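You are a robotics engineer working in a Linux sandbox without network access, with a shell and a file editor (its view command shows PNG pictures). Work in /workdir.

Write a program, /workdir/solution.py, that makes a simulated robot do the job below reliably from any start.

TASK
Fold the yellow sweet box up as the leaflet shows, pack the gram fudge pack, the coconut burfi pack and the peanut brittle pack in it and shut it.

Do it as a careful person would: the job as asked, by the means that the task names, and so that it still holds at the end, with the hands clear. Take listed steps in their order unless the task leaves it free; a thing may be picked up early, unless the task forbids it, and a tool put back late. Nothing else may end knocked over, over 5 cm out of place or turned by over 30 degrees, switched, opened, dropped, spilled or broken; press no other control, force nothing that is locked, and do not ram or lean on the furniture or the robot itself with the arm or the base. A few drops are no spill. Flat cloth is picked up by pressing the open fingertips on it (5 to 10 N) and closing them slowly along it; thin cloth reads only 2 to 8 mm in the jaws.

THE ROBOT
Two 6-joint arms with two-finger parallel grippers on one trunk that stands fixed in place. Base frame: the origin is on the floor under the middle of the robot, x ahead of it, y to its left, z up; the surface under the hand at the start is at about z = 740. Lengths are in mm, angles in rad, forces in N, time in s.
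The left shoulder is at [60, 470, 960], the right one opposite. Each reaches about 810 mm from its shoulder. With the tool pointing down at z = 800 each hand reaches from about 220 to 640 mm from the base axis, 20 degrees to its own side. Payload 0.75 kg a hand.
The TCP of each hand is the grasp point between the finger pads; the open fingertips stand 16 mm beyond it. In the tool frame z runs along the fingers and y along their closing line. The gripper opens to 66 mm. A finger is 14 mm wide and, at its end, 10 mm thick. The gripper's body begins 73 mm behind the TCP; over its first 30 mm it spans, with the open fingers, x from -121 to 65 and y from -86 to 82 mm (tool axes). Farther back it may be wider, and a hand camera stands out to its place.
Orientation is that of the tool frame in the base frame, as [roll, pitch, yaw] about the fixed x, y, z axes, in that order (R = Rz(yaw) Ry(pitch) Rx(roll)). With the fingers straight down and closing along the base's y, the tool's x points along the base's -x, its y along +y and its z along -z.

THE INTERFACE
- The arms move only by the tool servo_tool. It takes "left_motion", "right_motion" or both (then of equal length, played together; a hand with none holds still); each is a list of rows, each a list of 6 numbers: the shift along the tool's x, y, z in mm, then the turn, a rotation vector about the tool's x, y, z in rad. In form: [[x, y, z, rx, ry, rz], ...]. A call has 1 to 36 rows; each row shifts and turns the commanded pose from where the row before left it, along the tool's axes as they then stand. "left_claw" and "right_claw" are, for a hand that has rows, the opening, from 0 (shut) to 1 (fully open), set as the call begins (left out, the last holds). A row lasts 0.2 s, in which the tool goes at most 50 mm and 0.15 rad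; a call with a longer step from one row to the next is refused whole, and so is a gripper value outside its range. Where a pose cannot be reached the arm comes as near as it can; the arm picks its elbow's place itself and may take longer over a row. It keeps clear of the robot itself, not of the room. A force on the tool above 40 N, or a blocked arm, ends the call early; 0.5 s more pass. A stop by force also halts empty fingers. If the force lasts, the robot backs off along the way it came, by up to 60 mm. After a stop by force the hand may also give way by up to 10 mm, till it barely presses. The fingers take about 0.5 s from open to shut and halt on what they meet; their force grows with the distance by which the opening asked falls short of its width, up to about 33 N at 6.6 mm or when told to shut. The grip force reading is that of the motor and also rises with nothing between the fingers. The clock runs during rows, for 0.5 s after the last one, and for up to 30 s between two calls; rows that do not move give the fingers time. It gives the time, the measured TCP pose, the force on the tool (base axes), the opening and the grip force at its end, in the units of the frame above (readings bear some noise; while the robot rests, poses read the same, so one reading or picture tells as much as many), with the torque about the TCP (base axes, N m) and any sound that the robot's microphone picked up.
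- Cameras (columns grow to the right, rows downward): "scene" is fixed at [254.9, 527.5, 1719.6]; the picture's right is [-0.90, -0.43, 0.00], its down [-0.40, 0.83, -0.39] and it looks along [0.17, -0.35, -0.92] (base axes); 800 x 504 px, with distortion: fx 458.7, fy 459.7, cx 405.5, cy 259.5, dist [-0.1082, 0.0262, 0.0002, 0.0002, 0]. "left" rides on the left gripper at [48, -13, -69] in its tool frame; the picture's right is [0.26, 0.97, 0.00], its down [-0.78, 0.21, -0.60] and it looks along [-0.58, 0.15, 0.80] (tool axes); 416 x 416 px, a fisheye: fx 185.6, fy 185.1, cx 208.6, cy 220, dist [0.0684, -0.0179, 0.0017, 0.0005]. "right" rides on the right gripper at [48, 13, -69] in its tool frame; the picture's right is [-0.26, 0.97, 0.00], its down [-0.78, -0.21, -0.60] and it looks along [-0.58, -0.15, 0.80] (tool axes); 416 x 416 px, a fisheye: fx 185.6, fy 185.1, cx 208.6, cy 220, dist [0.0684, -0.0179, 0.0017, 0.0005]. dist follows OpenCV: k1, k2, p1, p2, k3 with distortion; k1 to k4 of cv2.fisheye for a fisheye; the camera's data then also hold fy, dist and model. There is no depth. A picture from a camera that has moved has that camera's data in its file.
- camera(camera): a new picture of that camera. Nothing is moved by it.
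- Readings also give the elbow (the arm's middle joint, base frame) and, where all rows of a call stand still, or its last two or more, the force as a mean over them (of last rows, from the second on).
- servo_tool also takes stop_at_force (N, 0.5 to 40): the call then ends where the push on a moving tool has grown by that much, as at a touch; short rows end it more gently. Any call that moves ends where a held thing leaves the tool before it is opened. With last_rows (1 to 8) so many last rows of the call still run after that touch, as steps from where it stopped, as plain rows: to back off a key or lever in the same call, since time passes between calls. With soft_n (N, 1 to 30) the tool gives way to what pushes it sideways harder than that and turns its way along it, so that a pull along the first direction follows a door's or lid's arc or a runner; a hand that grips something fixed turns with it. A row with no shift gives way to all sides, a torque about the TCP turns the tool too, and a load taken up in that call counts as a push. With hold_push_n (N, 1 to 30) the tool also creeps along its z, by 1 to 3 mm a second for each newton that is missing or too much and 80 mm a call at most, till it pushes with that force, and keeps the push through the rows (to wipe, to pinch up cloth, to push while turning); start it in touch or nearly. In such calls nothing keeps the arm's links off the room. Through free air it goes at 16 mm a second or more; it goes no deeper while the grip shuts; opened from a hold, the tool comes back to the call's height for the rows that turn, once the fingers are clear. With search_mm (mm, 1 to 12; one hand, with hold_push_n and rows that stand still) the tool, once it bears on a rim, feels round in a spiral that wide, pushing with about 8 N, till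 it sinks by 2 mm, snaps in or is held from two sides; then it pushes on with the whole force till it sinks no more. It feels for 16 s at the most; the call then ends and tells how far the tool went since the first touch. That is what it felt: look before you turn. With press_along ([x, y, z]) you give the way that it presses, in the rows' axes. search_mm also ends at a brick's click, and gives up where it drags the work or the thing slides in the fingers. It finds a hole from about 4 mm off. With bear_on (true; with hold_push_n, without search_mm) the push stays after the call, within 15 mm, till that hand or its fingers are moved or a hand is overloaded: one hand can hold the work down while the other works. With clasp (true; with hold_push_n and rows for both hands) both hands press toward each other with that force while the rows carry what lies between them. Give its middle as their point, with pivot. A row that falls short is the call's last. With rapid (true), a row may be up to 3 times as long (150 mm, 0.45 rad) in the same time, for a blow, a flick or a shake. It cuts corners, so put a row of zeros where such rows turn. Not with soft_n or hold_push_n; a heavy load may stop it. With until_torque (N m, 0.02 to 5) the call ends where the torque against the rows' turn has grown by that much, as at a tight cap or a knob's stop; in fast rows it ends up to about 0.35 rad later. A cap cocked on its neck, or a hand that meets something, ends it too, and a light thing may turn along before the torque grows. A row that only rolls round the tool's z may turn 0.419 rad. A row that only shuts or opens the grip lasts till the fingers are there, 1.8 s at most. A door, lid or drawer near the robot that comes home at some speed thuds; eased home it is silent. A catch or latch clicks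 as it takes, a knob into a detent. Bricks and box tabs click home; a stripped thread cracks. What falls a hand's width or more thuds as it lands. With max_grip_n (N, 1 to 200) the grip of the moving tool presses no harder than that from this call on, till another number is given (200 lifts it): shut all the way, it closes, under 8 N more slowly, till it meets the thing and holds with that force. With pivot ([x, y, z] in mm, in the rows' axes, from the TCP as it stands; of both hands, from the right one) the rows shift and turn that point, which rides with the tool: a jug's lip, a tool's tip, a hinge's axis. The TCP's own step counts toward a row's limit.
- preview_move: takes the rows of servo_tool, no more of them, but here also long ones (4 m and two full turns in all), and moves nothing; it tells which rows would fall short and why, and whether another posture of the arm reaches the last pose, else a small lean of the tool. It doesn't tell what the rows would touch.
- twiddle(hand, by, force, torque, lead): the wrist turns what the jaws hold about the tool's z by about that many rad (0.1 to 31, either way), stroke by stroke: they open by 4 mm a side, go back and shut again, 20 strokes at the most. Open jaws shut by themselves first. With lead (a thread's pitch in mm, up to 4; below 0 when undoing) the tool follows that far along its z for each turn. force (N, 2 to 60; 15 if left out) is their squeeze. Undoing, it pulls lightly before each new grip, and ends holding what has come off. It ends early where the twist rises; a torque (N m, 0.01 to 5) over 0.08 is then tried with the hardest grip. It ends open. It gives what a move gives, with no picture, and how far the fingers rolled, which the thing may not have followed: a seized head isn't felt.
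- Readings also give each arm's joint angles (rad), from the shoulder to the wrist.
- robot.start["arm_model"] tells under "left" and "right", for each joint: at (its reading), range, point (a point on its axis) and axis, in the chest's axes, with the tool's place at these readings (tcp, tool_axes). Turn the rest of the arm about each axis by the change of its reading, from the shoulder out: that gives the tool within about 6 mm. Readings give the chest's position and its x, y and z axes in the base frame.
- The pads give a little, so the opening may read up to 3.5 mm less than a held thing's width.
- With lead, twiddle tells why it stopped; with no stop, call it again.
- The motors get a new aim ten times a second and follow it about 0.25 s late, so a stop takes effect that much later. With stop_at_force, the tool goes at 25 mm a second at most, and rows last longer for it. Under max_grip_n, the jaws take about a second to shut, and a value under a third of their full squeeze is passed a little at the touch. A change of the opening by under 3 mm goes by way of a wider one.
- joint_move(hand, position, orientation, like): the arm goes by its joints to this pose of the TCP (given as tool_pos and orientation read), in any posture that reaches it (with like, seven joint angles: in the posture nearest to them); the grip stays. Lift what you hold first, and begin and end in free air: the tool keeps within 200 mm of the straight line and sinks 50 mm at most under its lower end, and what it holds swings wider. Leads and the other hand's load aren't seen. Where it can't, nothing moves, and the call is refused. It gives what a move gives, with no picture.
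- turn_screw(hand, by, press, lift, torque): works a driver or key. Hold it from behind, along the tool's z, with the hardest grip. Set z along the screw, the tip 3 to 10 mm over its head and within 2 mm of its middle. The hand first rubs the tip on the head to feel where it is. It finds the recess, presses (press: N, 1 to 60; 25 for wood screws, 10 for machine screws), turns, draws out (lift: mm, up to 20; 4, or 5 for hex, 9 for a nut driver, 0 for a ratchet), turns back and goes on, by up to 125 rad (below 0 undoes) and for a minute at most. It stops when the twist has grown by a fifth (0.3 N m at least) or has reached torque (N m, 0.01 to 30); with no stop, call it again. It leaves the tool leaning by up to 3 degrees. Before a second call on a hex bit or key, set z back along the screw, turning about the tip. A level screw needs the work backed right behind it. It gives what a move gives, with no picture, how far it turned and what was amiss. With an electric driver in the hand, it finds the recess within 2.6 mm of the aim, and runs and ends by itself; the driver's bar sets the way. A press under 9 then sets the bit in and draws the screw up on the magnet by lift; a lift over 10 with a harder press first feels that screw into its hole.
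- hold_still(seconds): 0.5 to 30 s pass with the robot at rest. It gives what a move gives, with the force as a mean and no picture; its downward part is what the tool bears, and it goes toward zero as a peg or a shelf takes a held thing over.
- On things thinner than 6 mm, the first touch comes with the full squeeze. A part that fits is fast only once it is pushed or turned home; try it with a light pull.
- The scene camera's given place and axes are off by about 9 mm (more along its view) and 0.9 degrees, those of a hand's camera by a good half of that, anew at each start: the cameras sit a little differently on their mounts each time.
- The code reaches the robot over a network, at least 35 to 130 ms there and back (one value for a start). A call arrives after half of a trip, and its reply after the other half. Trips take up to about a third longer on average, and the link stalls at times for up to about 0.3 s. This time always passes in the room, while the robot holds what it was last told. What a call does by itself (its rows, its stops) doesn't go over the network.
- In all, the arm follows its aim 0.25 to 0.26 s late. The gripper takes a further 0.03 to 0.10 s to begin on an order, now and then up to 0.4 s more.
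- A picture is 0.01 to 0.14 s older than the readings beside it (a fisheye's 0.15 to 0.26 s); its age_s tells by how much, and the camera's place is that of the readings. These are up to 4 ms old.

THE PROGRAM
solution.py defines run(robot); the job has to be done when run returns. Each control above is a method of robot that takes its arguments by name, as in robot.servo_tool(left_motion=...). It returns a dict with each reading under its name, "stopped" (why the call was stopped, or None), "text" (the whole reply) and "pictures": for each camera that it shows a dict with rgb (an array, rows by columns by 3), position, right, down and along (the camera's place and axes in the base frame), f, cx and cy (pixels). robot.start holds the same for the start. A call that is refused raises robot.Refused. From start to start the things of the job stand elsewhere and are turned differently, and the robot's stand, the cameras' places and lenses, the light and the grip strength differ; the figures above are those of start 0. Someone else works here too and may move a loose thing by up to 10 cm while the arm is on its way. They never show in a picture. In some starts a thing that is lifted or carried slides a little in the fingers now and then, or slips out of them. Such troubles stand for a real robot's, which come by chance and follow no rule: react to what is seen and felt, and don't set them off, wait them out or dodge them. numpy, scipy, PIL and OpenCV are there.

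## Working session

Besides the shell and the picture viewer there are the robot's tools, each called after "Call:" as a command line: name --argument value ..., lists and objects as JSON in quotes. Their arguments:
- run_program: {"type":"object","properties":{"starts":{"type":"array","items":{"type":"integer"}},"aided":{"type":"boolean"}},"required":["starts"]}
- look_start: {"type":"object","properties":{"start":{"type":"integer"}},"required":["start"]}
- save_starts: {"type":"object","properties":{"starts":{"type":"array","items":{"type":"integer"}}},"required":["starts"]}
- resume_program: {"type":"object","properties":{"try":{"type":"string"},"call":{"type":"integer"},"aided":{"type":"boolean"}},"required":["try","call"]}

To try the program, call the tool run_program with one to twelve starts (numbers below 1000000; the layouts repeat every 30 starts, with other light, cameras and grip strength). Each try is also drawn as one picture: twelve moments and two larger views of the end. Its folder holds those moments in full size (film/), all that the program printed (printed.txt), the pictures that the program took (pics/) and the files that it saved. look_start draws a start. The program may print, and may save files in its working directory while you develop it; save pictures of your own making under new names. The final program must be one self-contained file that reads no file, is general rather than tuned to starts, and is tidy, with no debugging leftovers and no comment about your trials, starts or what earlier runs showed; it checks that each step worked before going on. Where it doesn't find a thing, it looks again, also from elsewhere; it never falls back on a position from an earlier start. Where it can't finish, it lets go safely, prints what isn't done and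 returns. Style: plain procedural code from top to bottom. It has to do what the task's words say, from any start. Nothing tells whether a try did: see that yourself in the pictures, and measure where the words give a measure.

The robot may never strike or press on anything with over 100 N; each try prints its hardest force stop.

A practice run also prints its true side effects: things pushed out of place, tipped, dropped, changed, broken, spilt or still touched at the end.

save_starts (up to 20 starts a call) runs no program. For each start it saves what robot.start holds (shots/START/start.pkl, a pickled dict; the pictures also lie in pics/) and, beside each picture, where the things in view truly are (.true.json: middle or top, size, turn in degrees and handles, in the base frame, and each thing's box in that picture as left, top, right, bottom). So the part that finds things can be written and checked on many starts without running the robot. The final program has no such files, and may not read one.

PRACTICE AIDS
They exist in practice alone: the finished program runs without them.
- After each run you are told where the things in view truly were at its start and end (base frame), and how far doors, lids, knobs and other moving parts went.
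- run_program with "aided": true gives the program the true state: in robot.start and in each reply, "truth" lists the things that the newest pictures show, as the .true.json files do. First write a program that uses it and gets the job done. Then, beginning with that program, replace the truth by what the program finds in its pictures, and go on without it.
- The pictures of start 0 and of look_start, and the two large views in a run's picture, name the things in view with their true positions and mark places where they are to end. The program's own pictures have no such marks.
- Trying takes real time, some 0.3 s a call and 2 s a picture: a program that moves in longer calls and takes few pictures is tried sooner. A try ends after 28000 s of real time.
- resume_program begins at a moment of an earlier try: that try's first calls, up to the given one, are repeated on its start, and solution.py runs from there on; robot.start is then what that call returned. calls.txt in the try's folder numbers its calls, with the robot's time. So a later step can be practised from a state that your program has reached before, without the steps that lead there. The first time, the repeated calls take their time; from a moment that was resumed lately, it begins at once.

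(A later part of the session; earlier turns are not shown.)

```bash
cd /workdir && cat src/f_fold.py
```

```text
# ---------------------------------------------------------------- basic moves

def pause(seconds):
    world["reply"] = world["robot"].hold_still(seconds=seconds)


def set_down(hand, p, grip, force, spot=(0, 0, TIP)):
    """Brings the fingertips down on a flat surface and leans on it."""
    swing(hand, raised(p @ pose((0, 0, -50)), 15), grip=grip)
    move(hand, raised(p, 6))
    settle(hand)
    move(hand, p, step=3)
    press(hand, -force * UP, spot)


def let_up(hand, distance=50):
    press(hand, (0, 0, 0))
    lifted = raised(aimed_pose(hand), 15)
    move(hand, lifted, lifted @ pose((0, 0, -distance)))


def pressing_pose(hand, point):
    """How a hand presses on a point: the left upright, the right slanting as far as its reach needs."""
    out = np.asarray(point)[:2] - world["shoulder"][hand][:2]
    if hand == "left":
        return tool_at(point, tool_axes(-UP, (-1, 0, 0)))
    heading = np.degrees(np.arctan2(out[1], out[0])) + np.interp(point[0], (290, 360), (20, 0))
    tilt = np.interp(np.linalg.norm(out), (630, 715), (28, 44))
    return tool_at(point, tool_axes(leaning(heading, tilt), leaning(heading + 90, 90)), (7, 0, TIP))


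def pin(hand, spot, force, grip=0.0):
    """Pins a spot of the flat card to the table."""
    tip = (7 * (hand == "right"), 0, TIP)
    set_down(hand, pressing_pose(hand, apply(world["box"], (*spot, CARD))), grip, force, tip)
    world["pinned"][hand] = np.r_[spot, apply(true_pose(hand), tip)[2] - TABLE]


def slide(hands, goal, force=6.0):
    """Slides the card under the pinning fingertips toward the goal."""
    def way(hand, boxes, lag=0):
        return [joints_for(hand, pressing_pose(hand, apply(box, world["pinned"][hand]) + lag)) for box in boxes]

    def touched(hand):
        return apply(true_pose(hand), world["spot"][hand])

    boxes = between(world["box"], goal, steps_between(world["box"], goal, 8.0, 0.03))
    for hand in hands:
        shift = apply(goal, world["pinned"][hand]) - touched(hand)
        press(hand, force * (0.2 * shift / max(np.linalg.norm(shift), 40) - UP))
    play({hand: way(hand, boxes) for hand in hands})
    lags = {hand: (apply(goal, world["pinned"][hand]) - touched(hand)) * (1, 1, 0) for hand in hands}
    play({hand: way(hand, [goal] * 4, lags[hand]) for hand in hands})
    for hand in hands:
        world["push"][hand] = -force * UP
    play({hand: way(hand, [goal] * 3) for hand in hands})
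    world["box"] = goal


def viewpoint(x, y):
    """The left hand upright over a point of the box, given as if its left side faced the left."""
    s = facing()
    return world["box"] @ tool_at((s * x, y, 170), tool_axes(-UP, (0, -s, 0)))


def facing():
    """1 while the box's lid is away from the robot, -1 when the box is turned round."""
    return 1.0 if world["box"][0, 1] > 0 else -1.0


def stand_by():
    swing("left", viewpoint(-110, -60), grip=OPENING)


def look_round(y=0.0):
    pictures = []
    for p in (viewpoint(-110, y - 60), viewpoint(-15, y - 105)):
        swing("left", p, grip=OPENING)
        pictures.append(look("left"))
    stand_by()
    return pictures


def finger_on(name, along, bulk):
    """The pose of the shut fingers as a function of where their leading edge is, out from a crease and above it.

    The hand's bulky side points along the box's direction bulk."""
    frame = crease(name, along)
    axes = tool_axes(-UP, np.cross(UP, frame[:3, :3].T @ world["box"][:3, :3] @ bulk))
    leading = -axes[0] * (7, PAD, 0) + (0, 0, TIP)

    def finger(x, z, tilt=0.0):
        return frame @ tool_at((x, 0, z - CARD / 2), rot_y(np.radians(tilt)) @ axes, leading)

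    return finger


def lift_edge(name, along, length, bulk, top, push=4.0):
    """Lifts a flat panel: the shut fingers push against its edge, which clings to them as they rise."""
    frame, finger = crease(name, along), finger_on(name, along, bulk)
    set_down("left", finger(length + 6, 0.3), 0, 2)
    press("left", -2 * UP - push * frame[:3, 0])
    move("left", finger(length - 2, 0.3), step=2)
    world["push"]["left"] = -push * frame[:3, 0]
    move("left", *[finger((length - 2) * cosd(a), (length - 2) * sind(a)) for a in range(2, top + 1, 2)])
    return finger


def crease_up(name, along, length, bulk, top, push=4.0):
    """Lifts a flat panel far enough that it stays clear of the table."""
    finger = lift_edge(name, along, length, bulk, top, push); log(miss('left'), angles())
    world["push"]["left"] = np.zeros(3)
    pause(3)
    move("left", finger(length + 15, length * sind(top)), step=10)
    move("left", raised(aimed_pose("left"), 90))


def wing_grasp(wall, lid, wing):
    frame = folded(crease("left wing", 174, back=wall, lid=lid), wing)
    return frame @ tool_at((32, 0, 0), tool_axes((-cosd(20), sind(20), 0), UP), (0, 0, 7))


def bend_back(start, stages):
    """Takes the left wing in the jaws and leads back wall, lid and wing through stages: their angles and a wait."""
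    aside = apply(world["box"], (-185, 20, 160))
    swing("left", pose(aside, wing_grasp(*start)[:3, :3]), grip=46)
    move("left", wing_grasp(*start) @ pose((0, 0, -75)), wing_grasp(*start) @ pose((0, 0, -50)))
    settle("left")
    move("left", wing_grasp(*start), step=8)
    set_grip("left", 0)
    log("shut", gap("left"), miss("left"))
    for *goal, wait in stages:
        count = int(np.abs(np.subtract(goal, start)).max() / 4) + 2
        move("left", *[wing_grasp(*turns) for turns in np.linspace(start, goal, count)[1:]])
        if wait:
            log(miss("left"), force("left")); pause(wait)
        start = goal
    set_grip("left", 46)
    clear = aimed_pose("left") @ pose((0, 0, -75))
    move("left", clear, pose(aside, clear[:3, :3]))
    stand_by()


def raise_back_wall():
    crease_up("left wing", 205, 64.4, (0, 1, 0), 42)
    observe(200)
    bend_back((0, 0, 52), [(45, 0, 40, 0), (90, -10, 15, 0), (140, -28, -28, 0), (155, -38, -38, 3),
                           (161, -41, -41, 3), (167, -44, -42, 8), (120, -15, -20, 0), (90, 8, 5, 0)])


def overfold_back_wall(peak):
    """Folds the back wall well over and holds it there, so that it springs back to upright."""
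    start = [world["fold"][name] for name in ("back", "lid", "left wing")]
    bend_back(start, [(peak, -15, -30, 10), (87, -3, -15, 0)])


def behind_front_wall(a):
    """The pose in which the shut fingers hold the front wall at this angle from outside."""
    finger = finger_on("front", 60, (-1, 0, 0))
    if a < 90:
        return finger(72 * cosd(a), max(3, 72 * sind(a) - 16))
    radius = np.interp(a, (90, 150), (56, 48))
    return finger(radius * cosd(a) + CARD / 2, radius * sind(a) + CARD, np.interp(a, (90, 150), (0, 12)))


def raise_front_wall():
    crease_up("front", 86, 72.2, (-1, 0, 0), 50, 3.0)


def overfold_front_wall(peak):
    """Pushes the raised front wall well over and holds it there, so that it springs back to upright."""
    now = world["fold"]["front"]
    start = pose(-15 * world["box"][:3, 1]) @ behind_front_wall(now)
    swing("left", raised(start, 70), grip=0)
    move("left", start)
    move("left", *map(behind_front_wall, np.linspace(now, peak, 20)), step=10)
    press("left", -4 * UP, (0, 0, TIP)); log(miss("left"), force("left"), angles())
    pause(10); log(miss("left"), angles())
    world["push"]["left"] = np.zeros(3)
    move("left", *map(behind_front_wall, np.linspace(peak, 65, 9)), raised(behind_front_wall(65), 80))


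def near_side():
    return "left" if facing() > 0 else "right"


def fold_in(part, peak=152):
    """Pushes an ear or the wing of the near side well over and holds it there.

    The push is low down, where it hardly tips the wall or the lid that bears it."""
    name = f"{near_side()} {part}"
    first, last = {"front ear": ((-77, 44, -5), (-81, 42, 12)), "back ear": ((86, 55, 3), (96, 48, 38)),
                   "wing": ((196, 60, 0), (196, 62, 28))}[part]

    def behind(a, away, radius=48):
        along, tilt, heading = (np.interp(a, (45, 140), pair) for pair in zip(first, last))
        heading = 90 - facing() * (90 - heading)
        axes = tool_axes(leaning(heading, tilt), leaning(heading + 90, 90))
        return tool_at(apply(folded(crease(name, along), a), (radius, 0, -away)), world["box"][:3, :3] @ axes)

    now = world["fold"][name]
    start = behind(now, 26, 72)
    swing("left", pose(apply(world["box"], (-220 * facing(), -40, 150)), start[:3, :3]), grip=0)
    move("left", start @ pose((0, 0, -70)))
    move("left", start, behind(now, 24), step=12)
    move("left", *[behind(a, np.interp(a, (60, 120), (11, 7))) for a in np.linspace(now, peak, 20)], step=10)
    pause(10); log(miss("left"), angles())
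    move("left", *[behind(a, 8) for a in (130, 110, 90, 70)], behind(70, 8) @ pose((0, 0, -110)))


def flap_point(outer, top, total, along_inner):
    """A point on the outside of the inner wall, in the frame of the side's crease."""
    def ray(a):
        return np.array([cosd(a), 0, sind(a)])
    return 72.5 * ray(outer) + 5.8 * ray(outer + top) + along_inner * ray(total) + CARD / 2 * ray(total - 90)


def flap_angles():
    outer, top, inner = (world["fold"][f"{near_side()} {name}"] for name in ("outer", "top", "inner"))
    return outer, top, outer + top + inner


def lift_flap():
    crease_up(near_side() + " top", -10, 76.2, (-facing(), 0, 0), 56)


def curl_flap():
    """Pushes the lifted side flap up and over with the upright fingers."""
    finger = finger_on(near_side() + " outer", -35, (-facing(), 0, 0))
    start = np.array(flap_angles())
    edge = flap_point(*start, 70.4)[::2]
    low = min(edge[1] - 5, 22)
    swing("left", finger(*edge + (15, 60)), grip=0)
    move("left", finger(*edge + (15, -low)))
    path = [flap_point(*a, 70.4)[::2] - (0, low) if a[2] < 90 else flap_point(*a, 70.4 - low)[::2]
            for a in [*np.linspace(start, (25, 8, 105), 10), *np.linspace((25, 8, 105), (82, 8, 152), 10)[1:]]]
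    move("left", *[finger(*p) for p in path], step=10)
    pause(8); log(miss("left"), angles())
    move("left", *[finger(*p) for p in path[:5:-2]], finger(*path[5] + (25, 40)))


def nudge_front_wall():
    start = pose(-15 * world["box"][:3, 1]) @ behind_front_wall(min(world["fold"]["front"], 85))
    swing("left", raised(start, 70), grip=0)
    move("left", start)
    settle("left")
    move("left", behind_front_wall(96), step=4); log(miss("left"), angles())
    move("left", start, raised(start, 90))
    stand_by()


def side_tool(tilt):
    """The frame of the side's crease, and in it the axes of a hand that leans outward by tilt."""
    along, lean = (-32, 19) if facing() > 0 else (-12, 0)
    closing = np.array([cosd(tilt), 0, -sind(tilt)])
    axes = tool_axes(np.cross((0, 1, 0), closing) * cosd(lean) - (0, sind(lean), 0), closing)
    return crease(near_side() + " outer", along), axes


def crease_wall_top():
    """The shut fingers push the side upright just above its upper creases and press the strip between them flat."""
    tip = (7 * (facing() > 0), -PAD, TIP)

    def finger(point, tilt):
        frame, axes = side_tool(tilt)
        return frame @ tool_at(point, axes, tip)

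    inward = -side_tool(0)[0][:3, 0]
    way = [finger(flap_point(*state, 10), tilt)
           for *state, tilt in np.linspace((*flap_angles(), 38), (91, 8, 145, 12), 12)]
    swing("left", pose(-60 * inward + 70 * UP) @ way[0], grip=0)
    move("left", pose(-10 * inward) @ way[0])
    settle("left")
    move("left", *way, step=6); log(miss("left"), angles())
    for top, total, tilt, across, down in ((25, 170, 6, 3, 4), (45, 180, 0, 3, 8), (70, 180, 0, 3, 11)):
        press("left", across * inward - down * UP, tip)
        move("left", finger(flap_point(91, top, total, 10), tilt), step=3, turn=0.05); log(top, miss("left"), force_("left"), angles())
    pause(4); log(miss("left"), angles())
    press("left", (0, 0, 0))
    move("left", raised(aimed_pose("left"), 70))


def roll_side():
    """One finger pushes the outer wall upright, the other the inner wall over, and the jaws shut on both."""
    def fork(point, tilt, width=OPENING):
        frame, axes = side_tool(tilt)
        return frame @ tool_at(point, axes, (0, width / 2, TIP))

    def on_outer(a, off=0.0):
        return np.array([58 * cosd(a) + off * sind(a), 0, 58 * sind(a) - off * cosd(a)])

    inward = -side_tool(0)[0][:3, 0]
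    outer, top, total = flap_angles()
    tilt = next((t for t in range(46, 70, 2) if np.dot(
        on_outer(outer, 7) + OPENING * np.array([-cosd(t), 0, sind(t)]) - flap_point(outer, top, total, 0),
        (sind(total), 0, -cosd(total))) > 0), 70)
    start = fork(on_outer(outer, 7), tilt)
    swing("left", raised(start @ pose((0, 0, -70)), 40), grip=OPENING)
    move("left", start @ pose((0, 0, -60)))
    settle("left")
    move("left", start, *[fork(on_outer(a, 1), t) for a, t in np.linspace((outer, tilt), (91, 46), 10)], step=8); log(tilt, miss("left"), angles())
    press("left", inward, (0, 0, TIP))
    for total in range(190, 251, 12):
        touch = flap_point(90, np.interp(total, (190, 250), (55, 90)), total, np.interp(total, (190, 250), (24, 38)))
        tilt = 0.6 * (254 - total)
        width = (CARD / 2 - touch[0]) / cosd(tilt)
        move("left", fork(touch + width * np.array([cosd(tilt), 0, -sind(tilt)]), tilt, width), grip=width, step=6); log(total, round(width, 1), miss("left"), gap("left"), angles())
    world["push"]["left"] = np.zeros(3)
    move("left", fork((CARD / 2, 0, 38), -2, 14), grip=14, step=3)
    move("left", fork((CARD / 2, 0, 38), -2, 7), grip=0, wait=12, max_grip_n=10); log(miss("left"), gap("left"), angles())
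    for force, height in ((10, 37), (16, 34), (20, 27), (20, 18)):
        press("left", -force * UP)
        move("left", fork((CARD / 2, 0, height), -2, 7), step=3); log(miss("left"), force_("left"), gap("left"), angles())
    press("left", (0, 0, 0))
    set_grip("left", 36, max_grip_n=200)
    move("left", aimed_pose("left") @ pose((0, 0, -100)))


def seat_side():
    """Presses on the side wall's top, so that its tabs sit deep in their slots."""
    frame, axes = side_tool(-5)
    set_down("left", frame @ tool_at((-7, 0, 73.5), axes, (7 * (facing() > 0), 0, TIP)), 0, 24); log(miss("left"), angles())
    let_up("left", 70)


def carry_box(x, y, yaw, turn, lift=0.0):
    """Takes the box by its front wall to a new place; it turns the way that is nearest to turn (degrees)."""
    here = world["box"]
    now = yaw_of(here)
    turn += wrap(yaw - now - turn)
    boxes = [flat_pose(np.interp(t, (0, 0.3, 1), (here[0, 3], x, x)),
                       np.interp(t, (0, 0.1, 0.5, 1), (here[1, 3], here[1, 3] + lift, here[1, 3] + lift, y)),
                       now + t * turn, TABLE + lift) for t in np.linspace(0, 1, 31)]
    wall = inverse(here) @ folded(crease("front"), world["fold"]["front"])
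    grasps = [wall @ tool_at((45, 0, 0), tool_axes((-1, 0, 0), (0, 0, s))) for s in (1, -1)]
    grasp = max(grasps, key=lambda g: room_in_joints("left", [box @ g for box in boxes]))
    swing("left", raised(here @ grasp, 110), grip=40)
    move("left", raised(here @ grasp, 45))
    settle("left")
    move("left", here @ grasp, step=10)
    set_grip("left", 0); log(gap("left"), miss("left"), angles())
    world["box"] = flat_pose(x, y, yaw)
    move("left", *[box @ grasp for box in boxes], world["box"] @ grasp, step=12); log(gap("left"), miss("left"), angles())
    settle("left")
    set_grip("left", 40)
    move("left", raised(aimed_pose("left"), 110))


def corner_hold(box):
    """The pose in which the right hand's open fingers lie across the front corner, one on each wall."""
    s = np.sign(box[0, 1])
    heading = 90 + 52 * s
    middle = (68 * s, -31 - 72.2 * cosd(world["fold"]["front"]), 73)
    return box @ tool_at(middle, tool_axes(leaning(heading, 72), leaning(heading + 90, 90)), (7, 0, TIP - 12))


def hold_corner():
    set_down("right", corner_hold(world["box"]), OPENING, 17, (7, 0, TIP - 12))
```

```bash
cd /workdir && cat src/g_pack.py dev/h.py dev/off.py; for f in e17 e18 e19 e25; do echo "# $f"; cat dev/$f.py; done
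```

```text
# ---------------------------------------------------------------- packing

PACK = np.array([95.0, 42.0, 18.0])
HOLD = 56.0


def pack_grasp(tilt=0, shift=22, skew=0, side=0):
    """The tool pose on a pack, in the pack's frame; the hand leans along the pack, and a little across it if it must."""
    axes = rotation(leaning(skew, 90) * np.radians(side)) @ tool_axes(leaning(skew, tilt), leaning(skew + 90, 90))
    return tool_at((shift, 0, -5 + HOLD / 2 * abs(sind(side))), axes, (7, 0, TIP))


def both_ways(pack):
    return pack, pack @ pose(axes=rot_z(np.pi))


def within_reach(hand, grasp):
    return room_in_joints(hand, [grasp, raised(grasp, 60), grasp @ pose((0, 0, -90))]) > 0.02


def rest_place(hand):
    """Where a hand waits on its way between the tray and the box."""
    return downward(hand, apply(world["box"], (150, -130, 220)) if hand == "left" else PARK[hand])


def take(hand, grasp):
    """Takes the pack at this grasp and lifts it. Returns whether it is in the jaws."""
    swing(hand, grasp @ pose((0, 0, -90)), grip=HOLD + 4)
    move(hand, grasp @ pose((0, 0, -35)))
    settle(hand)
    move(hand, grasp, step=8)
    set_grip(hand, 0); log('take', hand, miss(hand), gap(hand))
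    move(hand, raised(grasp, 60), step=15)
    return holding(hand)


def holding(hand):
    return abs(gap(hand) - PACK[1]) < 6


def set_on_table(hand, release):
    swing(hand, raised(release, 60))
    move(hand, raised(release, 15))
    settle(hand)
    move(hand, raised(release, 1), step=5); log('set', miss(hand), gap(hand))
    set_grip(hand, HOLD + 4)
    move(hand, release @ pose((0, 0, -90)))


def bring_nearer(pack, spot):
    """Moves a pack to a spot where the left hand can take it upright."""
    options = sorted(((tilt / 48 + abs(side) / 4 + abs(skew) / 10 - shift / 24, tilt, shift, skew, side)
                      for tilt in range(0, 49, 6) for shift in (0, -12, -24)
                      for skew in (0, -15, 15) for side in (0, -6, 6, -12, 12)))
    for _, tilt, shift, skew, side in options:
        for hand in HANDS:
            out = np.asarray(spot) - world["shoulder"][hand][:2]
            there = flat_pose(*spot, np.degrees(np.arctan2(out[1], out[0])) + 25 * (hand == "left"), TABLE + PACK[2] / 2)
            release = there @ pack_grasp(tilt, shift)
            for here in both_ways(pack):
                grasp = here @ pack_grasp(tilt, shift, skew, side)
                if within_reach(hand, grasp) and within_reach(hand, release):
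                    swing(hand, rest_place(hand)); log('bring', hand, tilt, shift, skew, side)
                    if take(hand, grasp):
                        set_on_table(hand, release)
                    swing(hand, rest_place(hand), grip=OPENING)
                    return
    raise Trouble("a pack lies out of reach")


def in_slot(slot, x, height):
    """The tool pose that holds a pack over the box's floor, leaning away from the side wall and the lid."""
    lean = rot_y(np.radians(-15 * slot)) @ rot_z(-np.pi / 2)
    return world["box"] @ pose((x, 2, CARD + PACK[2] / 2 + height), lean) @ pack_grasp()


def put_in(pack, slot):
    """Puts a pack in the box on the left (-1), on the right (1) or between the two. Returns False if it is too far."""
    above = in_slot(0, 0, 100)
    aside = pose(apply(world["box"], (40, -90, 150)), above[:3, :3])
    grasps = [grasp for grasp in (p @ pack_grasp() for p in both_ways(pack)) if within_reach("left", grasp)]
    if not grasps:
        return False
    grasp = min(grasps, key=lambda g: np.abs(joints_for("left", g) - joints_for("left", above)).max())
    swing("left", rest_place("left"))
    if take("left", grasp):
        swing("left", aside)
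        move("left", above)
    if holding("left"):
        height = 8 if slot else 14
        move("left", in_slot(slot, 30 * slot, 50), in_slot(slot, 48 * slot, 28), step=12)
        settle("left")
        move("left", in_slot(slot, 52 * slot, height), step=5); log('in', miss("left"), force_("left"))
        set_grip("left", PACK[1] + 8)
        move("left", in_slot(slot, 42 * slot, 40), above, step=12)
        move("left", aside)
    swing("left", rest_place("left"), grip=OPENING)
    return True


# ---------------------------------------------------------------- shutting

def bend_tuck(peak=105):
    """Takes the tuck flap by its edge and folds it square; the spring left in it will hold the lid shut."""
    now = world["fold"]["tuck"]

    def grasp(a):
        return folded(crease("tuck"), a) @ tool_at((48, 0, 0), tool_axes((-1, 0, 0), -UP), (0, 0, 7))

    move("left", raised(aimed_pose("left"), 130))
    swing("left", grasp(now) @ pose((0, 0, -55)), grip=46)
    settle("left")
    move("left", grasp(now), step=8)
    set_grip("left", 0); log(gap("left"), miss("left"), angles())
    move("left", *map(grasp, np.linspace(now, peak, 22))); log(gap("left"), miss("left"), angles())
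    pause(3)
    move("left", *map(grasp, np.linspace(peak, 58, 9)))
    set_grip("left", 46)
    move("left", aimed_pose("left") @ pose((0, 0, -90)))
    stand_by()


def shut_lid(bent=114):
    """One finger bends the tuck flap in, the other lies on the lid, and together they lead both into the box."""
    frame = crease("lid", 0, back=90)
    frame[:3, 3] = crease("lid")[:3, 3]
    start = world["fold"]["lid"] + world["fold"]["back"] - 90

    def on_tuck(lid, tuck):
        return apply(folded(folded(np.eye(4), lid) @ pose((119.8, 0, 0)), tuck), (43, 0, -CARD / 2))

    def fork(point, lean, width):
        axes = rot_y(-np.radians(lean)) @ tool_axes((-1, 0, 0), (0, 0, -1))
        return frame @ tool_at(point, axes, (0, -width / 2, TIP))

    way = [fork(on_tuck(start, a) + (PAD * max(0, cosd(a)), 0, 0), 0, OPENING)
           for a in np.linspace(world["fold"]["tuck"], bent, 12)]
    move("left", raised(aimed_pose("left"), 110))
    swing("left", raised(way[0], 45), grip=OPENING)
    move("left", raised(way[0], 15))
    settle("left")
    move("left", *way, step=6); log(miss("left"), angles())
    for lid in np.linspace(start, 72, 9):
        lean = np.interp(lid, (start, 58, 72), (0, 20, 30))
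        point = on_tuck(lid, bent)
        width = (apply(inverse(folded(np.eye(4), lid)), point)[2] + CARD / 2) / cosd(lid - lean)
        move("left", fork(point, lean, width), grip=width, step=8); log(round(lid), round(width), gap("left"), miss("left"), angles())
    closed = fork((CARD / 2, 0, 62 + OPENING + 8), 0, OPENING)
    move("left", raised(closed, 12), grip=OPENING, step=6); log(miss("left"), angles())
    move("left", raised(closed, -3), step=4); log(miss("left"), angles())
    press("left", -4 * UP, (0, OPENING / 2, TIP))
    pause(10); log(miss("left"), angles())
    let_up("left", 90)
    stand_by()


# ---------------------------------------------------------------- practice harness
import pickle, time, os, re
np.set_printoptions(precision=1, suppress=True, linewidth=220)
TR = {}
def log(*a, **k):
    with open('log.txt', 'a') as f: print(*a, file=f, **k)
def short(n): return n.replace('yellow sweet box', 'box').replace('box ', '')
STRICT = [True]; FOCUS = []
import traceback
def where():
    return '>'.join('%s:%d' % (f.name, f.lineno) if i else f.name for i, f in enumerate(traceback.extract_stack()) if f.filename.endswith('solution.py') and f.name not in ('f', 'where', 'trace', 'play', 'run', '<module>'))
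def trace(n, k, rep):
    world['reply'] = rep
    with open('trace.txt', 'a') as f:
        for h in HANDS:
            if h + '_motion' not in k: continue
            B = ebox() if 'bias' in world and 'box' in TR else world['box']
            txt = rep['text']; short = 'SHORT' if ('fell short' in txt or 'falls short' in txt or 'not reach' in txt) else ''
            print(n, h[0], re.sub(r':\d+', '', where()), len(k[h + '_motion']), 'tip', apply(inverse(B) @ true_pose(h), (0, 0, 16)), 'miss', (true_pose(h) - aimed_pose(h))[:3, 3] @ B[:3, :3], 'F', force(h) @ B[:3, :3], 'g', gap(h), short, angles() if 'box' in TR else '', file=f)
class Counting:
    def __init__(s, r): s.r = r; s.n = 0; s.start = r.start; s.Refused = r.Refused; s.note(r.start)
    def note(s, rep):
        for t in rep.get('truth', []) or []: TR[short(t['name'])] = dict(t, n=s.n)
    def __getattr__(s, name):
        def f(**k):
            rep = getattr(s.r, name)(**k); s.n += 1; s.note(rep)
            if name == 'servo_tool' and 'box' in world: trace(s.n, k, rep)
            if rep.get('stopped'):
                log('  STOP', s.n, rep['stopped'][:90], where())
                if STRICT[0] and 'passed its limit' in rep['stopped']: raise SystemExit
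            if any('out of reach' in key for key in rep):
                log('  SHORT', s.n, [rep[key] for key in rep if 'out of reach' in key], where()); raise SystemExit
            txt = rep.get('text', '')
            for l in txt.split('\n'):
                if l and not re.match(r'(time|left_|right_|chest|left joints|right joints|stopped|truth|taken)', l): log('  TXT', s.n, l[:150])
            odd = [k for k in rep if not re.match(r'(time|left_|right_|chest|left joints|right joints|stopped|truth|text|pictures|taken)', k)]
            if odd: log('  KEY', s.n, [(k, str(rep[k])[:60]) for k in odd])
            return rep
        return f
def abbr(k): return ''.join(w[0] for w in k.split()) if k != 'lid' else k
def tbox():
    b = TR['box']; return flat_pose(b['centre'][0], b['centre'][1], b['yaw'])
def angles(n=None):
    n = world['robot'].n - 1 if n is None else n
    s = ' '.join(('%s=%.1f%s' if FOCUS else '%s=%.0f%s') % (abbr(k), v['now'], '' if v['n'] > n else '?') for k, v in sorted(TR.items()) if 'now' in v and abs(v['now']) > 2.5 and (not FOCUS or abbr(k) in FOCUS))
    if 'lwt' in FOCUS or 'rwt' in FOCUS:
        o, t, i = (TR[('left' if 'lwt' in FOCUS else 'right') + k]['now'] for k in (' outer wall', ' wall top', ' inner wall'))
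        s += ' tab X %.1f Z %.2f' % (-97 - 72.5 * cosd(o) - 5.8 * cosd(o + t) - 73.7 * cosd(o + t + i), 72.5 * sind(o) + 5.8 * sind(o + t) + 73.7 * sind(o + t + i) - 0.85)
    b = TR['box']; return s + ' | box %s yaw %s tilt %s%s' % ([int(v) for v in b['centre']], int(b['yaw']), b['tilt'], '' if b['n'] > n else '?')
def save(name):
    w = {k: v for k, v in world.items() if k not in ('robot',)}
    w['reply'] = {k: v for k, v in w['reply'].items() if k != 'pictures'}
    run = os.path.basename(os.getcwd())
    pickle.dump((w, TR, world['robot'].n), open('ck_%s.pkl' % name, 'wb')); log('== checkpoint', name, 'call', world['robot'].n, 't', world['reply']['time'])
def load(robot, run, name):
    w, tr, n = pickle.load(open('/workdir/runs/%s/ck_%s.pkl' % (run, name), 'rb'))
    world.update(w); world.setdefault('pinned', {}); world.setdefault('spot', {h: np.zeros(3) for h in HANDS}); TR.update(tr); world['robot'] = Counting(robot); world['robot'].n = n
    if 'left_tool_pos' in robot.start:
        log('resume diff', np.array(robot.start['left_tool_pos']) - w['reply']['left_tool_pos'], np.array(robot.start['right_tool_pos']) - w['reply']['right_tool_pos'])
def force(h): return np.array(world['reply'][h + '_ft_force'])
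force_ = force
def btip(h, spot=(0, 0, TIP)): return apply(inverse(tbox()) @ true_pose(h), spot)
def bias():
    world['bias'] = flat_pose(*world['place']) @ inverse(tbox())
def ebox(): return world['bias'] @ tbox()
def etip(h, spot=(0, 0, TIP)): return apply(inverse(ebox()) @ true_pose(h), spot)
def in_box(point, along, closing, spot=(0, 0, TIP), box=None):
    return (ebox() if box is None else box) @ tool_at(point, tool_axes(along, closing), spot)
def best_flip(h, p):
    a, b = p, p @ pose(axes=rot_z(np.pi))
    return min((a, b), key=lambda x: abs(joints_for(h, x)[5]))
def down_on(h, p, grip=None, f=3):
    swing(h, raised(p, 60), grip=grip); move(h, raised(p, 6)); settle(h); move(h, p, step=3); press(h, -f * UP)
def tname(n):
    side, _, rest = n.partition(' ')
    if n in ('front', 'back'): return n + ' wall'
    if n == 'tuck': return 'tuck flap'
    if n == 'lid': return n
    return side + ' ' + {'outer': 'outer wall', 'top': 'wall top', 'inner': 'inner wall', 'wing': 'lid wing'}.get(rest, rest)
NOBS = [0]
def truth_state():
    return ebox(), {n: TR.get(tname(n), {}).get('now', 0.0) for n in PANELS}
def observe(y=0.0, **expected):
    before = (world.get('box'), dict(world.get('fold', {})))
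    if 'box' not in world: world['box'] = ebox()
    n0 = world['robot'].n
    pics = look_round(y) + [look('scene')]
    world['box'], world['fold'] = truth_state()
    fresh = {n: TR.get(tname(n), {}).get('n', -1) > n0 for n in PANELS}
    NOBS[0] += 1
    true_fold = dict(world['fold'])
    for n, v in expected.items():
        if not fresh[n.replace('_', ' ')]: world['fold'][n.replace('_', ' ')] = v
    pickle.dump(dict(pics=[{k: v for k, v in p.items() if k not in ('smooth', 'bright', 'yellow')} for p in pics], before=before, box=world['box'], fold=true_fold, fresh=fresh,
                     cal={k: world[k] for k in ('offset', 'mount', 'shoulder')}, where=where(), expected=expected), open('obs_%02d.pkl' % NOBS[0], 'wb'))
    log('obs%d' % NOBS[0], angles(n0))
    if TR['box']['tilt'] > 12: raise SystemExit
def miss(h): return (true_pose(h) - aimed_pose(h))[:3, 3]
def report(h, poses):
    q = None
    for p in poses:
        q = joints_for(h, p); e = np.linalg.norm((forward(h, q) - p)[:3, 3])
        log('   q', q, 'tip', p[:3, 3], ('OUT %.0f' % e if e > 0.5 else '') + (' LIMIT' if np.any(q > JOINT_HIGH) or np.any(q < JOINT_LOW) else ''))
def true_packs():
    out = {}
    for n in ('gram fudge pack', 'coconut burfi pack', 'peanut brittle pack'):
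        t = TR[n]; out[n] = world['bias'] @ flat_pose(t['centre'][0], t['centre'][1], t['yaw'], t['centre'][2])
    return out
def pack_log():
    log('  packs', *[(apply(inverse(tbox()), TR[n]['centre']).round(), int(wrap(TR[n]['yaw'] - TR['box']['yaw'])), TR[n]['tilt']) for n in ('gram fudge pack', 'coconut burfi pack', 'peanut brittle pack')])
"""offline helpers: exec the sources with a nominal robot"""
import glob, pickle, numpy as np
src=''.join(open(f).read() for f in sorted(glob.glob('/workdir/src/[a-y]_*.py')))
exec(src)
np.set_printoptions(precision=2, suppress=True, linewidth=200)
w,tr,n=pickle.load(open('/workdir/runs/010_start0/ck_cal.pkl','rb')); world.update(w)
world['fold']={k:0.0 for k in PANELS}
def grid(x,y,z): return np.array(np.meshgrid(x,y,z)).reshape(3,-1).T
def body(hand, g=66):
    sy=-13 if hand=='left' else 13
    pts={'rail':grid([-20,20],np.linspace(-86,86,9),[-103,-73]),'fish':grid([40,65],[sy-20,sy,sy+20],[-105,-70]),'d405':grid([-121,-90,-60],[-25,0,25],[-130,-100,-75]),
         'motor':grid([-30,30],[-35,35],[-230,-200,-160,-120])}
    return pts
def clear(hand,p):
    """lowest height over table / platform of hand parts"""
    out={}
    for k,v in body(hand).items():
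        P=apply(p,v); h=P[:,2]-np.where(P[:,0]<190,833,740); out[k]=int(h.min())
    return out
def show(hand, poses, tag=''):
    for p in poses:
        q=joints_for(hand,p); print(tag,'q',q,'tcp',p[:3,3].round(),'room %.2f'%room_in_joints(hand,[p]),clear(hand,p))
# e17
def run(robot):
    load(robot, '010_start0', 'cal'); look('scene'); bias(); observe()
    pin('right', (215, 30), 7); pin('left', (0, 190), 7); slide(HANDS, flat_pose(340, 320, -87)); let_up('left'); let_up('right', 20)
    pin('right', (225, 0), 18, OPENING); observe(200)
    raise_back_wall(); let_up('right', 30); observe(back=87, lid=-20, left_wing=-8)
    for i in range(3):
        if world['box'][0, 3] > 430: break
        pin('left', (60, -55), 8); slide(['left'], pose((442 - world['box'][0, 3], 320 - world['box'][1, 3], 0)) @ world['box'], 8); let_up('left', 130); observe()
    pin('right', (225, 0), 18, OPENING); observe()
    save('back')
    raise_front_wall(); observe(front=50); overfold_front_wall(162); observe(front=90)
    save('walls')
    fold_ear('front'); observe(left_front_ear=88)
    fold_ear('back'); observe(left_back_ear=88)
    save('ears')
# e18
def run(robot):
    load(robot, '042_start0', 'walls'); observe()
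    FOCUS[:] = 'bw fw lbe lfe liw lwt low'.split()
    fold_ear('back'); observe(left_back_ear=88)
    fold_ear('front'); observe(left_front_ear=88)
    save('ears')
    lift_flap(); observe(left_inner=32)
    curl_flap(); observe(left_outer=45, left_inner=42)
    nudge_front_wall(); observe()
    save('curl')
    roll_side(); observe(left_outer=90, left_top=90, left_inner=90)
    save('side')
# e19
def run(robot):
    load(robot, '043_start0', 'curl'); observe()
    FOCUS[:] = 'bw fw lbe lfe liw lwt low'.split()
    crease_wall_top(); observe(left_outer=52, left_top=55, left_inner=42)
    save('top')
    roll_side(); observe(left_outer=90, left_top=90, left_inner=90)
    save('side')
# e25
def run(robot):
    load(robot, '052_start0', 'side'); observe(left_outer=90)
    FOCUS[:] = 'bw fw lid rlw llw tf liw lwt low'.split()
    seat_side(); observe(left_outer=90)
    FOCUS[:] = 'bw fw lid rlw llw tf'.split()
    fold_in('wing', 152); observe(left_wing=90)
    let_up('right', 40); park('right')
    carry_box(360, 215, 65, -180, 20); observe()
    save('turned')
    hold_corner(); observe(); log(miss('right'), force('right'))
    FOCUS[:] = 'bw fw rbe rfe riw rwt row'.split()
    fold_in('back ear'); observe(right_back_ear=88)
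    fold_in('front ear'); observe(right_front_ear=88)
    lift_flap(); observe(right_inner=32, right_outer=3, right_top=3)
    curl_flap(); observe(right_outer=45, right_inner=37, right_top=5)
    crease_wall_top(); observe(right_outer=52, right_top=38, right_inner=37)
    save('top2')
    roll_side(); observe(right_outer=90, right_top=80, right_inner=99)
    seat_side(); observe(right_outer=90)
    FOCUS[:] = 'bw fw lid rlw llw tf'.split()
    fold_in('wing', 152); observe(right_wing=90)
    let_up('right', 40); park('right')
    carry_box(400, 340, -65, 180, 20); observe()
    save('wings')
    for slot, name in zip((-1, 1, 0), true_packs()):
        if not put_in(true_packs()[name], slot):
            bring_nearer(true_packs()[name], (330, 110)); look('scene'); look('left'); pack_log()
            put_in(true_packs()[name], slot)
        observe(); pack_log()
    save('packed')
    bend_tuck(); observe(tuck=55)
    save('tuck')
    shut_lid(); observe()
```

```bash
cd /workdir; cat dev/dry.py; cat tmp/show.py; cat lastlog tr; ls runs | tr '\n' ' '; du -sh runs; df -h . | tail -1
```

```text
"""dry run of solution.py: no robot, ideal tracking; observe(**expected) sets folds. usage: dry.py [x y yaw]"""
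import sys, pickle, traceback, numpy as np
G={'__name__':'dry'}; exec(compile(open('/workdir/solution.py').read(),'solution.py','exec'),G)
globals().update({k:v for k,v in G.items() if k!='__name__'})
def grid(x,y,z): return np.array(np.meshgrid(x,y,z)).reshape(3,-1).T
def body(hand):
    sy=-13 if hand=='left' else 13
    return {'rail':grid([-20,20],np.linspace(-86,86,9),[-103,-73]),'fish':grid([40,65],[sy-20,sy,sy+20],[-105,-70]),'d405':grid([-121,-105,-90,-75,-60,-40],[-25,0,25],[-130,-100,-75]),'finger':np.array([(x,y*(G['OPEN'][hand]/2+5+0.3*(16-z)),z) for x in (-7,7) for y in (-1,1) for z in (16,-10,-40)]),'motor':grid([-30,30],[-35,35],[-230,-200,-160,-120])}
def panel_dist(P):
    out={}
    for name,T in panel_poses(world['box'],world['fold']).items():
        c=PANELS[name][3]; L=apply(inverse(T),P)
        d=np.array([max(0,-cv2.pointPolygonTest(c.astype(np.float32),(float(x),float(y)),True)) for x,y in L[:,:2]])
        out[name]=np.hypot(d,L[:,2]).min()
    k=min(out,key=out.get); return out[k],k
def play(paths,grips=None,**k):
    G['OPEN'].update(grips or {})
    for h,path in paths.items():
        worst={}
        for q in path[::2]+[path[-1]]:
            p=forward(h,q); o=[x for x in HANDS if x!=h][0]; O=apply(aimed_pose(o),np.vstack(list(body(o).values())))
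            _,el,wr=arm_points(h,q); parts={n:apply(p,v) for n,v in body(h).items()}
            parts['forearm']=np.array([el+(wr-el)*t+d for t in np.linspace(0,1,9) for d in 30*np.vstack([np.eye(3),-np.eye(3)])])
            for n,P in parts.items():
                z=(P[:,2]-np.where(P[:,0]<190,833,740)).min()
                if n=='finger' and 'swing' not in G['where'](): continue
                d,pn=panel_dist(P); oo=np.linalg.norm(P[:,None]-O,axis=2).min()
                for key,val,lim in ((n+'/ground',z,15),(n+'/'+pn,d,12),(n+'/other',oo,30)):
                    if val<lim: worst[key]=min(worst.get(key,99),round(float(val)))
        q=np.array(path); room=min((q-JOINT_LOW).min(),(JOINT_HIGH-q).min())
        if 'slide' in G['where'](): worst={}
        if worst or room<0.05: print(h,G['where']().replace('>move','')[-60:],'room %.2f'%room,worst)
        world['aim'][h]=path[-1]
    return True
def observe(y=0.0,**k): G['look_round'](y); world['fold'].update({n.replace('_',' '):v for n,v in k.items()})
def load(robot,run,name):
    w,tr,n=pickle.load(open('/workdir/runs/%s/ck_%s.pkl'%(run,name),'rb')); world.update(w); G['TR'].update(tr); world.setdefault('pinned', {}); world.setdefault('spot',{h:np.zeros(3) for h in HANDS})
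    if 'box' not in world: world['box']=flat_pose(*world['place']); world['fold']={k:0.0 for k in PANELS}
    if len(sys.argv)>3: world['box']=flat_pose(*map(float,sys.argv[1:4]))
G['OPEN']={'left':66,'right':66}
nop=lambda *a,**k:0
G.update(play=play,observe=observe,load=load,settle=nop,press=nop,pause=nop,look=nop,bias=nop,log=nop,angles=nop,miss=nop,save=nop,report=nop,btip=nop,etip=nop,snap=nop,force=nop,force_=nop,pack_log=nop,holding=lambda h:True,true_pose=aimed_pose)
ob=G['bring_nearer']
def bn(pack,spot):
    ob(pack,spot)
    for n,p in G['true_packs']().items():
        if np.allclose(p,pack): G['TR'][n].update(centre=[*spot,749],yaw=65)
G['bring_nearer']=bn
oj=G['room_in_joints']
try: G['run'](None); print('dry ok')
except G['Trouble'] as e:
    tb=e.__traceback__; names=[]
    while tb: f=tb.tb_frame; names.append('%s:%d'%(f.f_code.co_name,tb.tb_lineno)); tb=tb.tb_next
    print('TROUBLE',e,names[1:]); L=f.f_locals
    way=L.get('way') or [L.get('goal')]
    for p in way[::max(1,len(way)//6)]+[way[-1]]: print(np.round(joints_for(L['hand'],p),2),p[:3,3].round())
import pickle,sys,cv2,numpy as np
ims=[]
for f in sys.argv[2:]:
    o=pickle.load(open(f,'rb')); ims.append(np.vstack([p['rgb'] for p in o['pics'][:2]]))
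cv2.imwrite(sys.argv[1],np.hstack(ims)[...,::-1])
#!/bin/bash
n=$(ls /workdir/runs | sort -V | tail -1 | cut -d_ -f1)
for d in /workdir/runs/${n}_*; do echo "## $d"; cut -c1-${1:-220} $d/log.txt; grep -v '^$' $d/printed.txt | tail -8 | cut -c1-300; done
#!/bin/bash
n=$(ls /workdir/runs | sort -V | tail -1 | cut -d_ -f1)
d=$(ls -d /workdir/runs/${n}_start${3:-*} | head -1)
awk -v a=$1 -v b=$2 '$1>=a && $1<=b' $d/trace.txt | sed 's/  */ /g; s/\[ /[/g; s/ \]/]/g; s/>move//; s/\.0,/,/g; s/\.0\]/]/g' | cut -c1-${4:-230}
003_start0 004_start28 005_start28 006_start28 007_start28 008_start28 009_start28 009_start6 009_start8 010_start0 010_start28 011_start28 012_start0 013_start0 014_start0 015_start0 016_start0 017_start0 018_start0 019_start0 020_start0 021_start0 022_start0 023_start0 024_start0 025_start0 026_start0 027_start0 028_start0 029_start0 030_start0 031_start0 032_start0 033_start0 034_start0 035_start0 036_start0 037_start0 038_start0 039_start0 040_start0 041_start0 042_start0 043_start0 044_start0 045_start0 046_start0 047_start0 048_start0 049_start0 050_start0 051_start0 052_start0 053_start0 054_start0 055_start0 056_start0 057_start0 058_start0 059_start0 898M	runs
/dev/vda        252G  2.4G   79G   3% /
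```

```bash
cd /workdir && for d in runs/009_* runs/010_* runs/059_start0; do echo "## $d"; ls -l --time-style=full-iso $d | awk '{print $7, $9}' | sort | sed -n '2,3p;$p'; ls -l --time-style=full-iso $d/pics | awk '{print $7, $9}' | sort | sed -n '2p;$p'; done; nproc; free -g | head -2; head -5 runs/059_start0/calls.txt
```

```text
## runs/009_start28
00:00:00.000000000 calls.txt
00:00:00.000000000 film.png
08:12:40.754295621 film
00:00:00.000000000 000_left.json
00:00:00.000000000 185_right.png
## runs/009_start6
00:00:00.000000000 calls.txt
00:00:00.000000000 film.png
08:12:24.554295621 film
00:00:00.000000000 000_left.json
00:00:00.000000000 182_right.png
## runs/009_start8
00:00:00.000000000 calls.txt
00:00:00.000000000 film.png
08:12:50.690295621 film
00:00:00.000000000 000_left.json
00:00:00.000000000 186_right.png
## runs/010_start0
00:00:00.000000000 calls.txt
00:00:00.000000000 film.png
08:27:09.930295621 film
00:00:00.000000000 000_left.json
00:00:00.000000000 055_right.png
## runs/010_start28
00:00:00.000000000 calls.txt
00:00:00.000000000 film.png
08:27:46.926295621 film
00:00:00.000000000 000_left.json
00:00:00.000000000 059_right.png
## runs/059_start0
00:00:00.000000000 calls.txt
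00:00:00.000000000 film.png
14:33:50.734295621 film
00:00:00.000000000 450_scene.json
00:00:00.000000000 889_scene.png
2
               total        used        free      shared  buff/cache   available
Mem:               3           0           3           0           0           3
1 4.9 s servo_tool
2 5.0 s camera
3 14.8 s servo_tool
4 15.8 s hold_still
5 15.9 s camera
```

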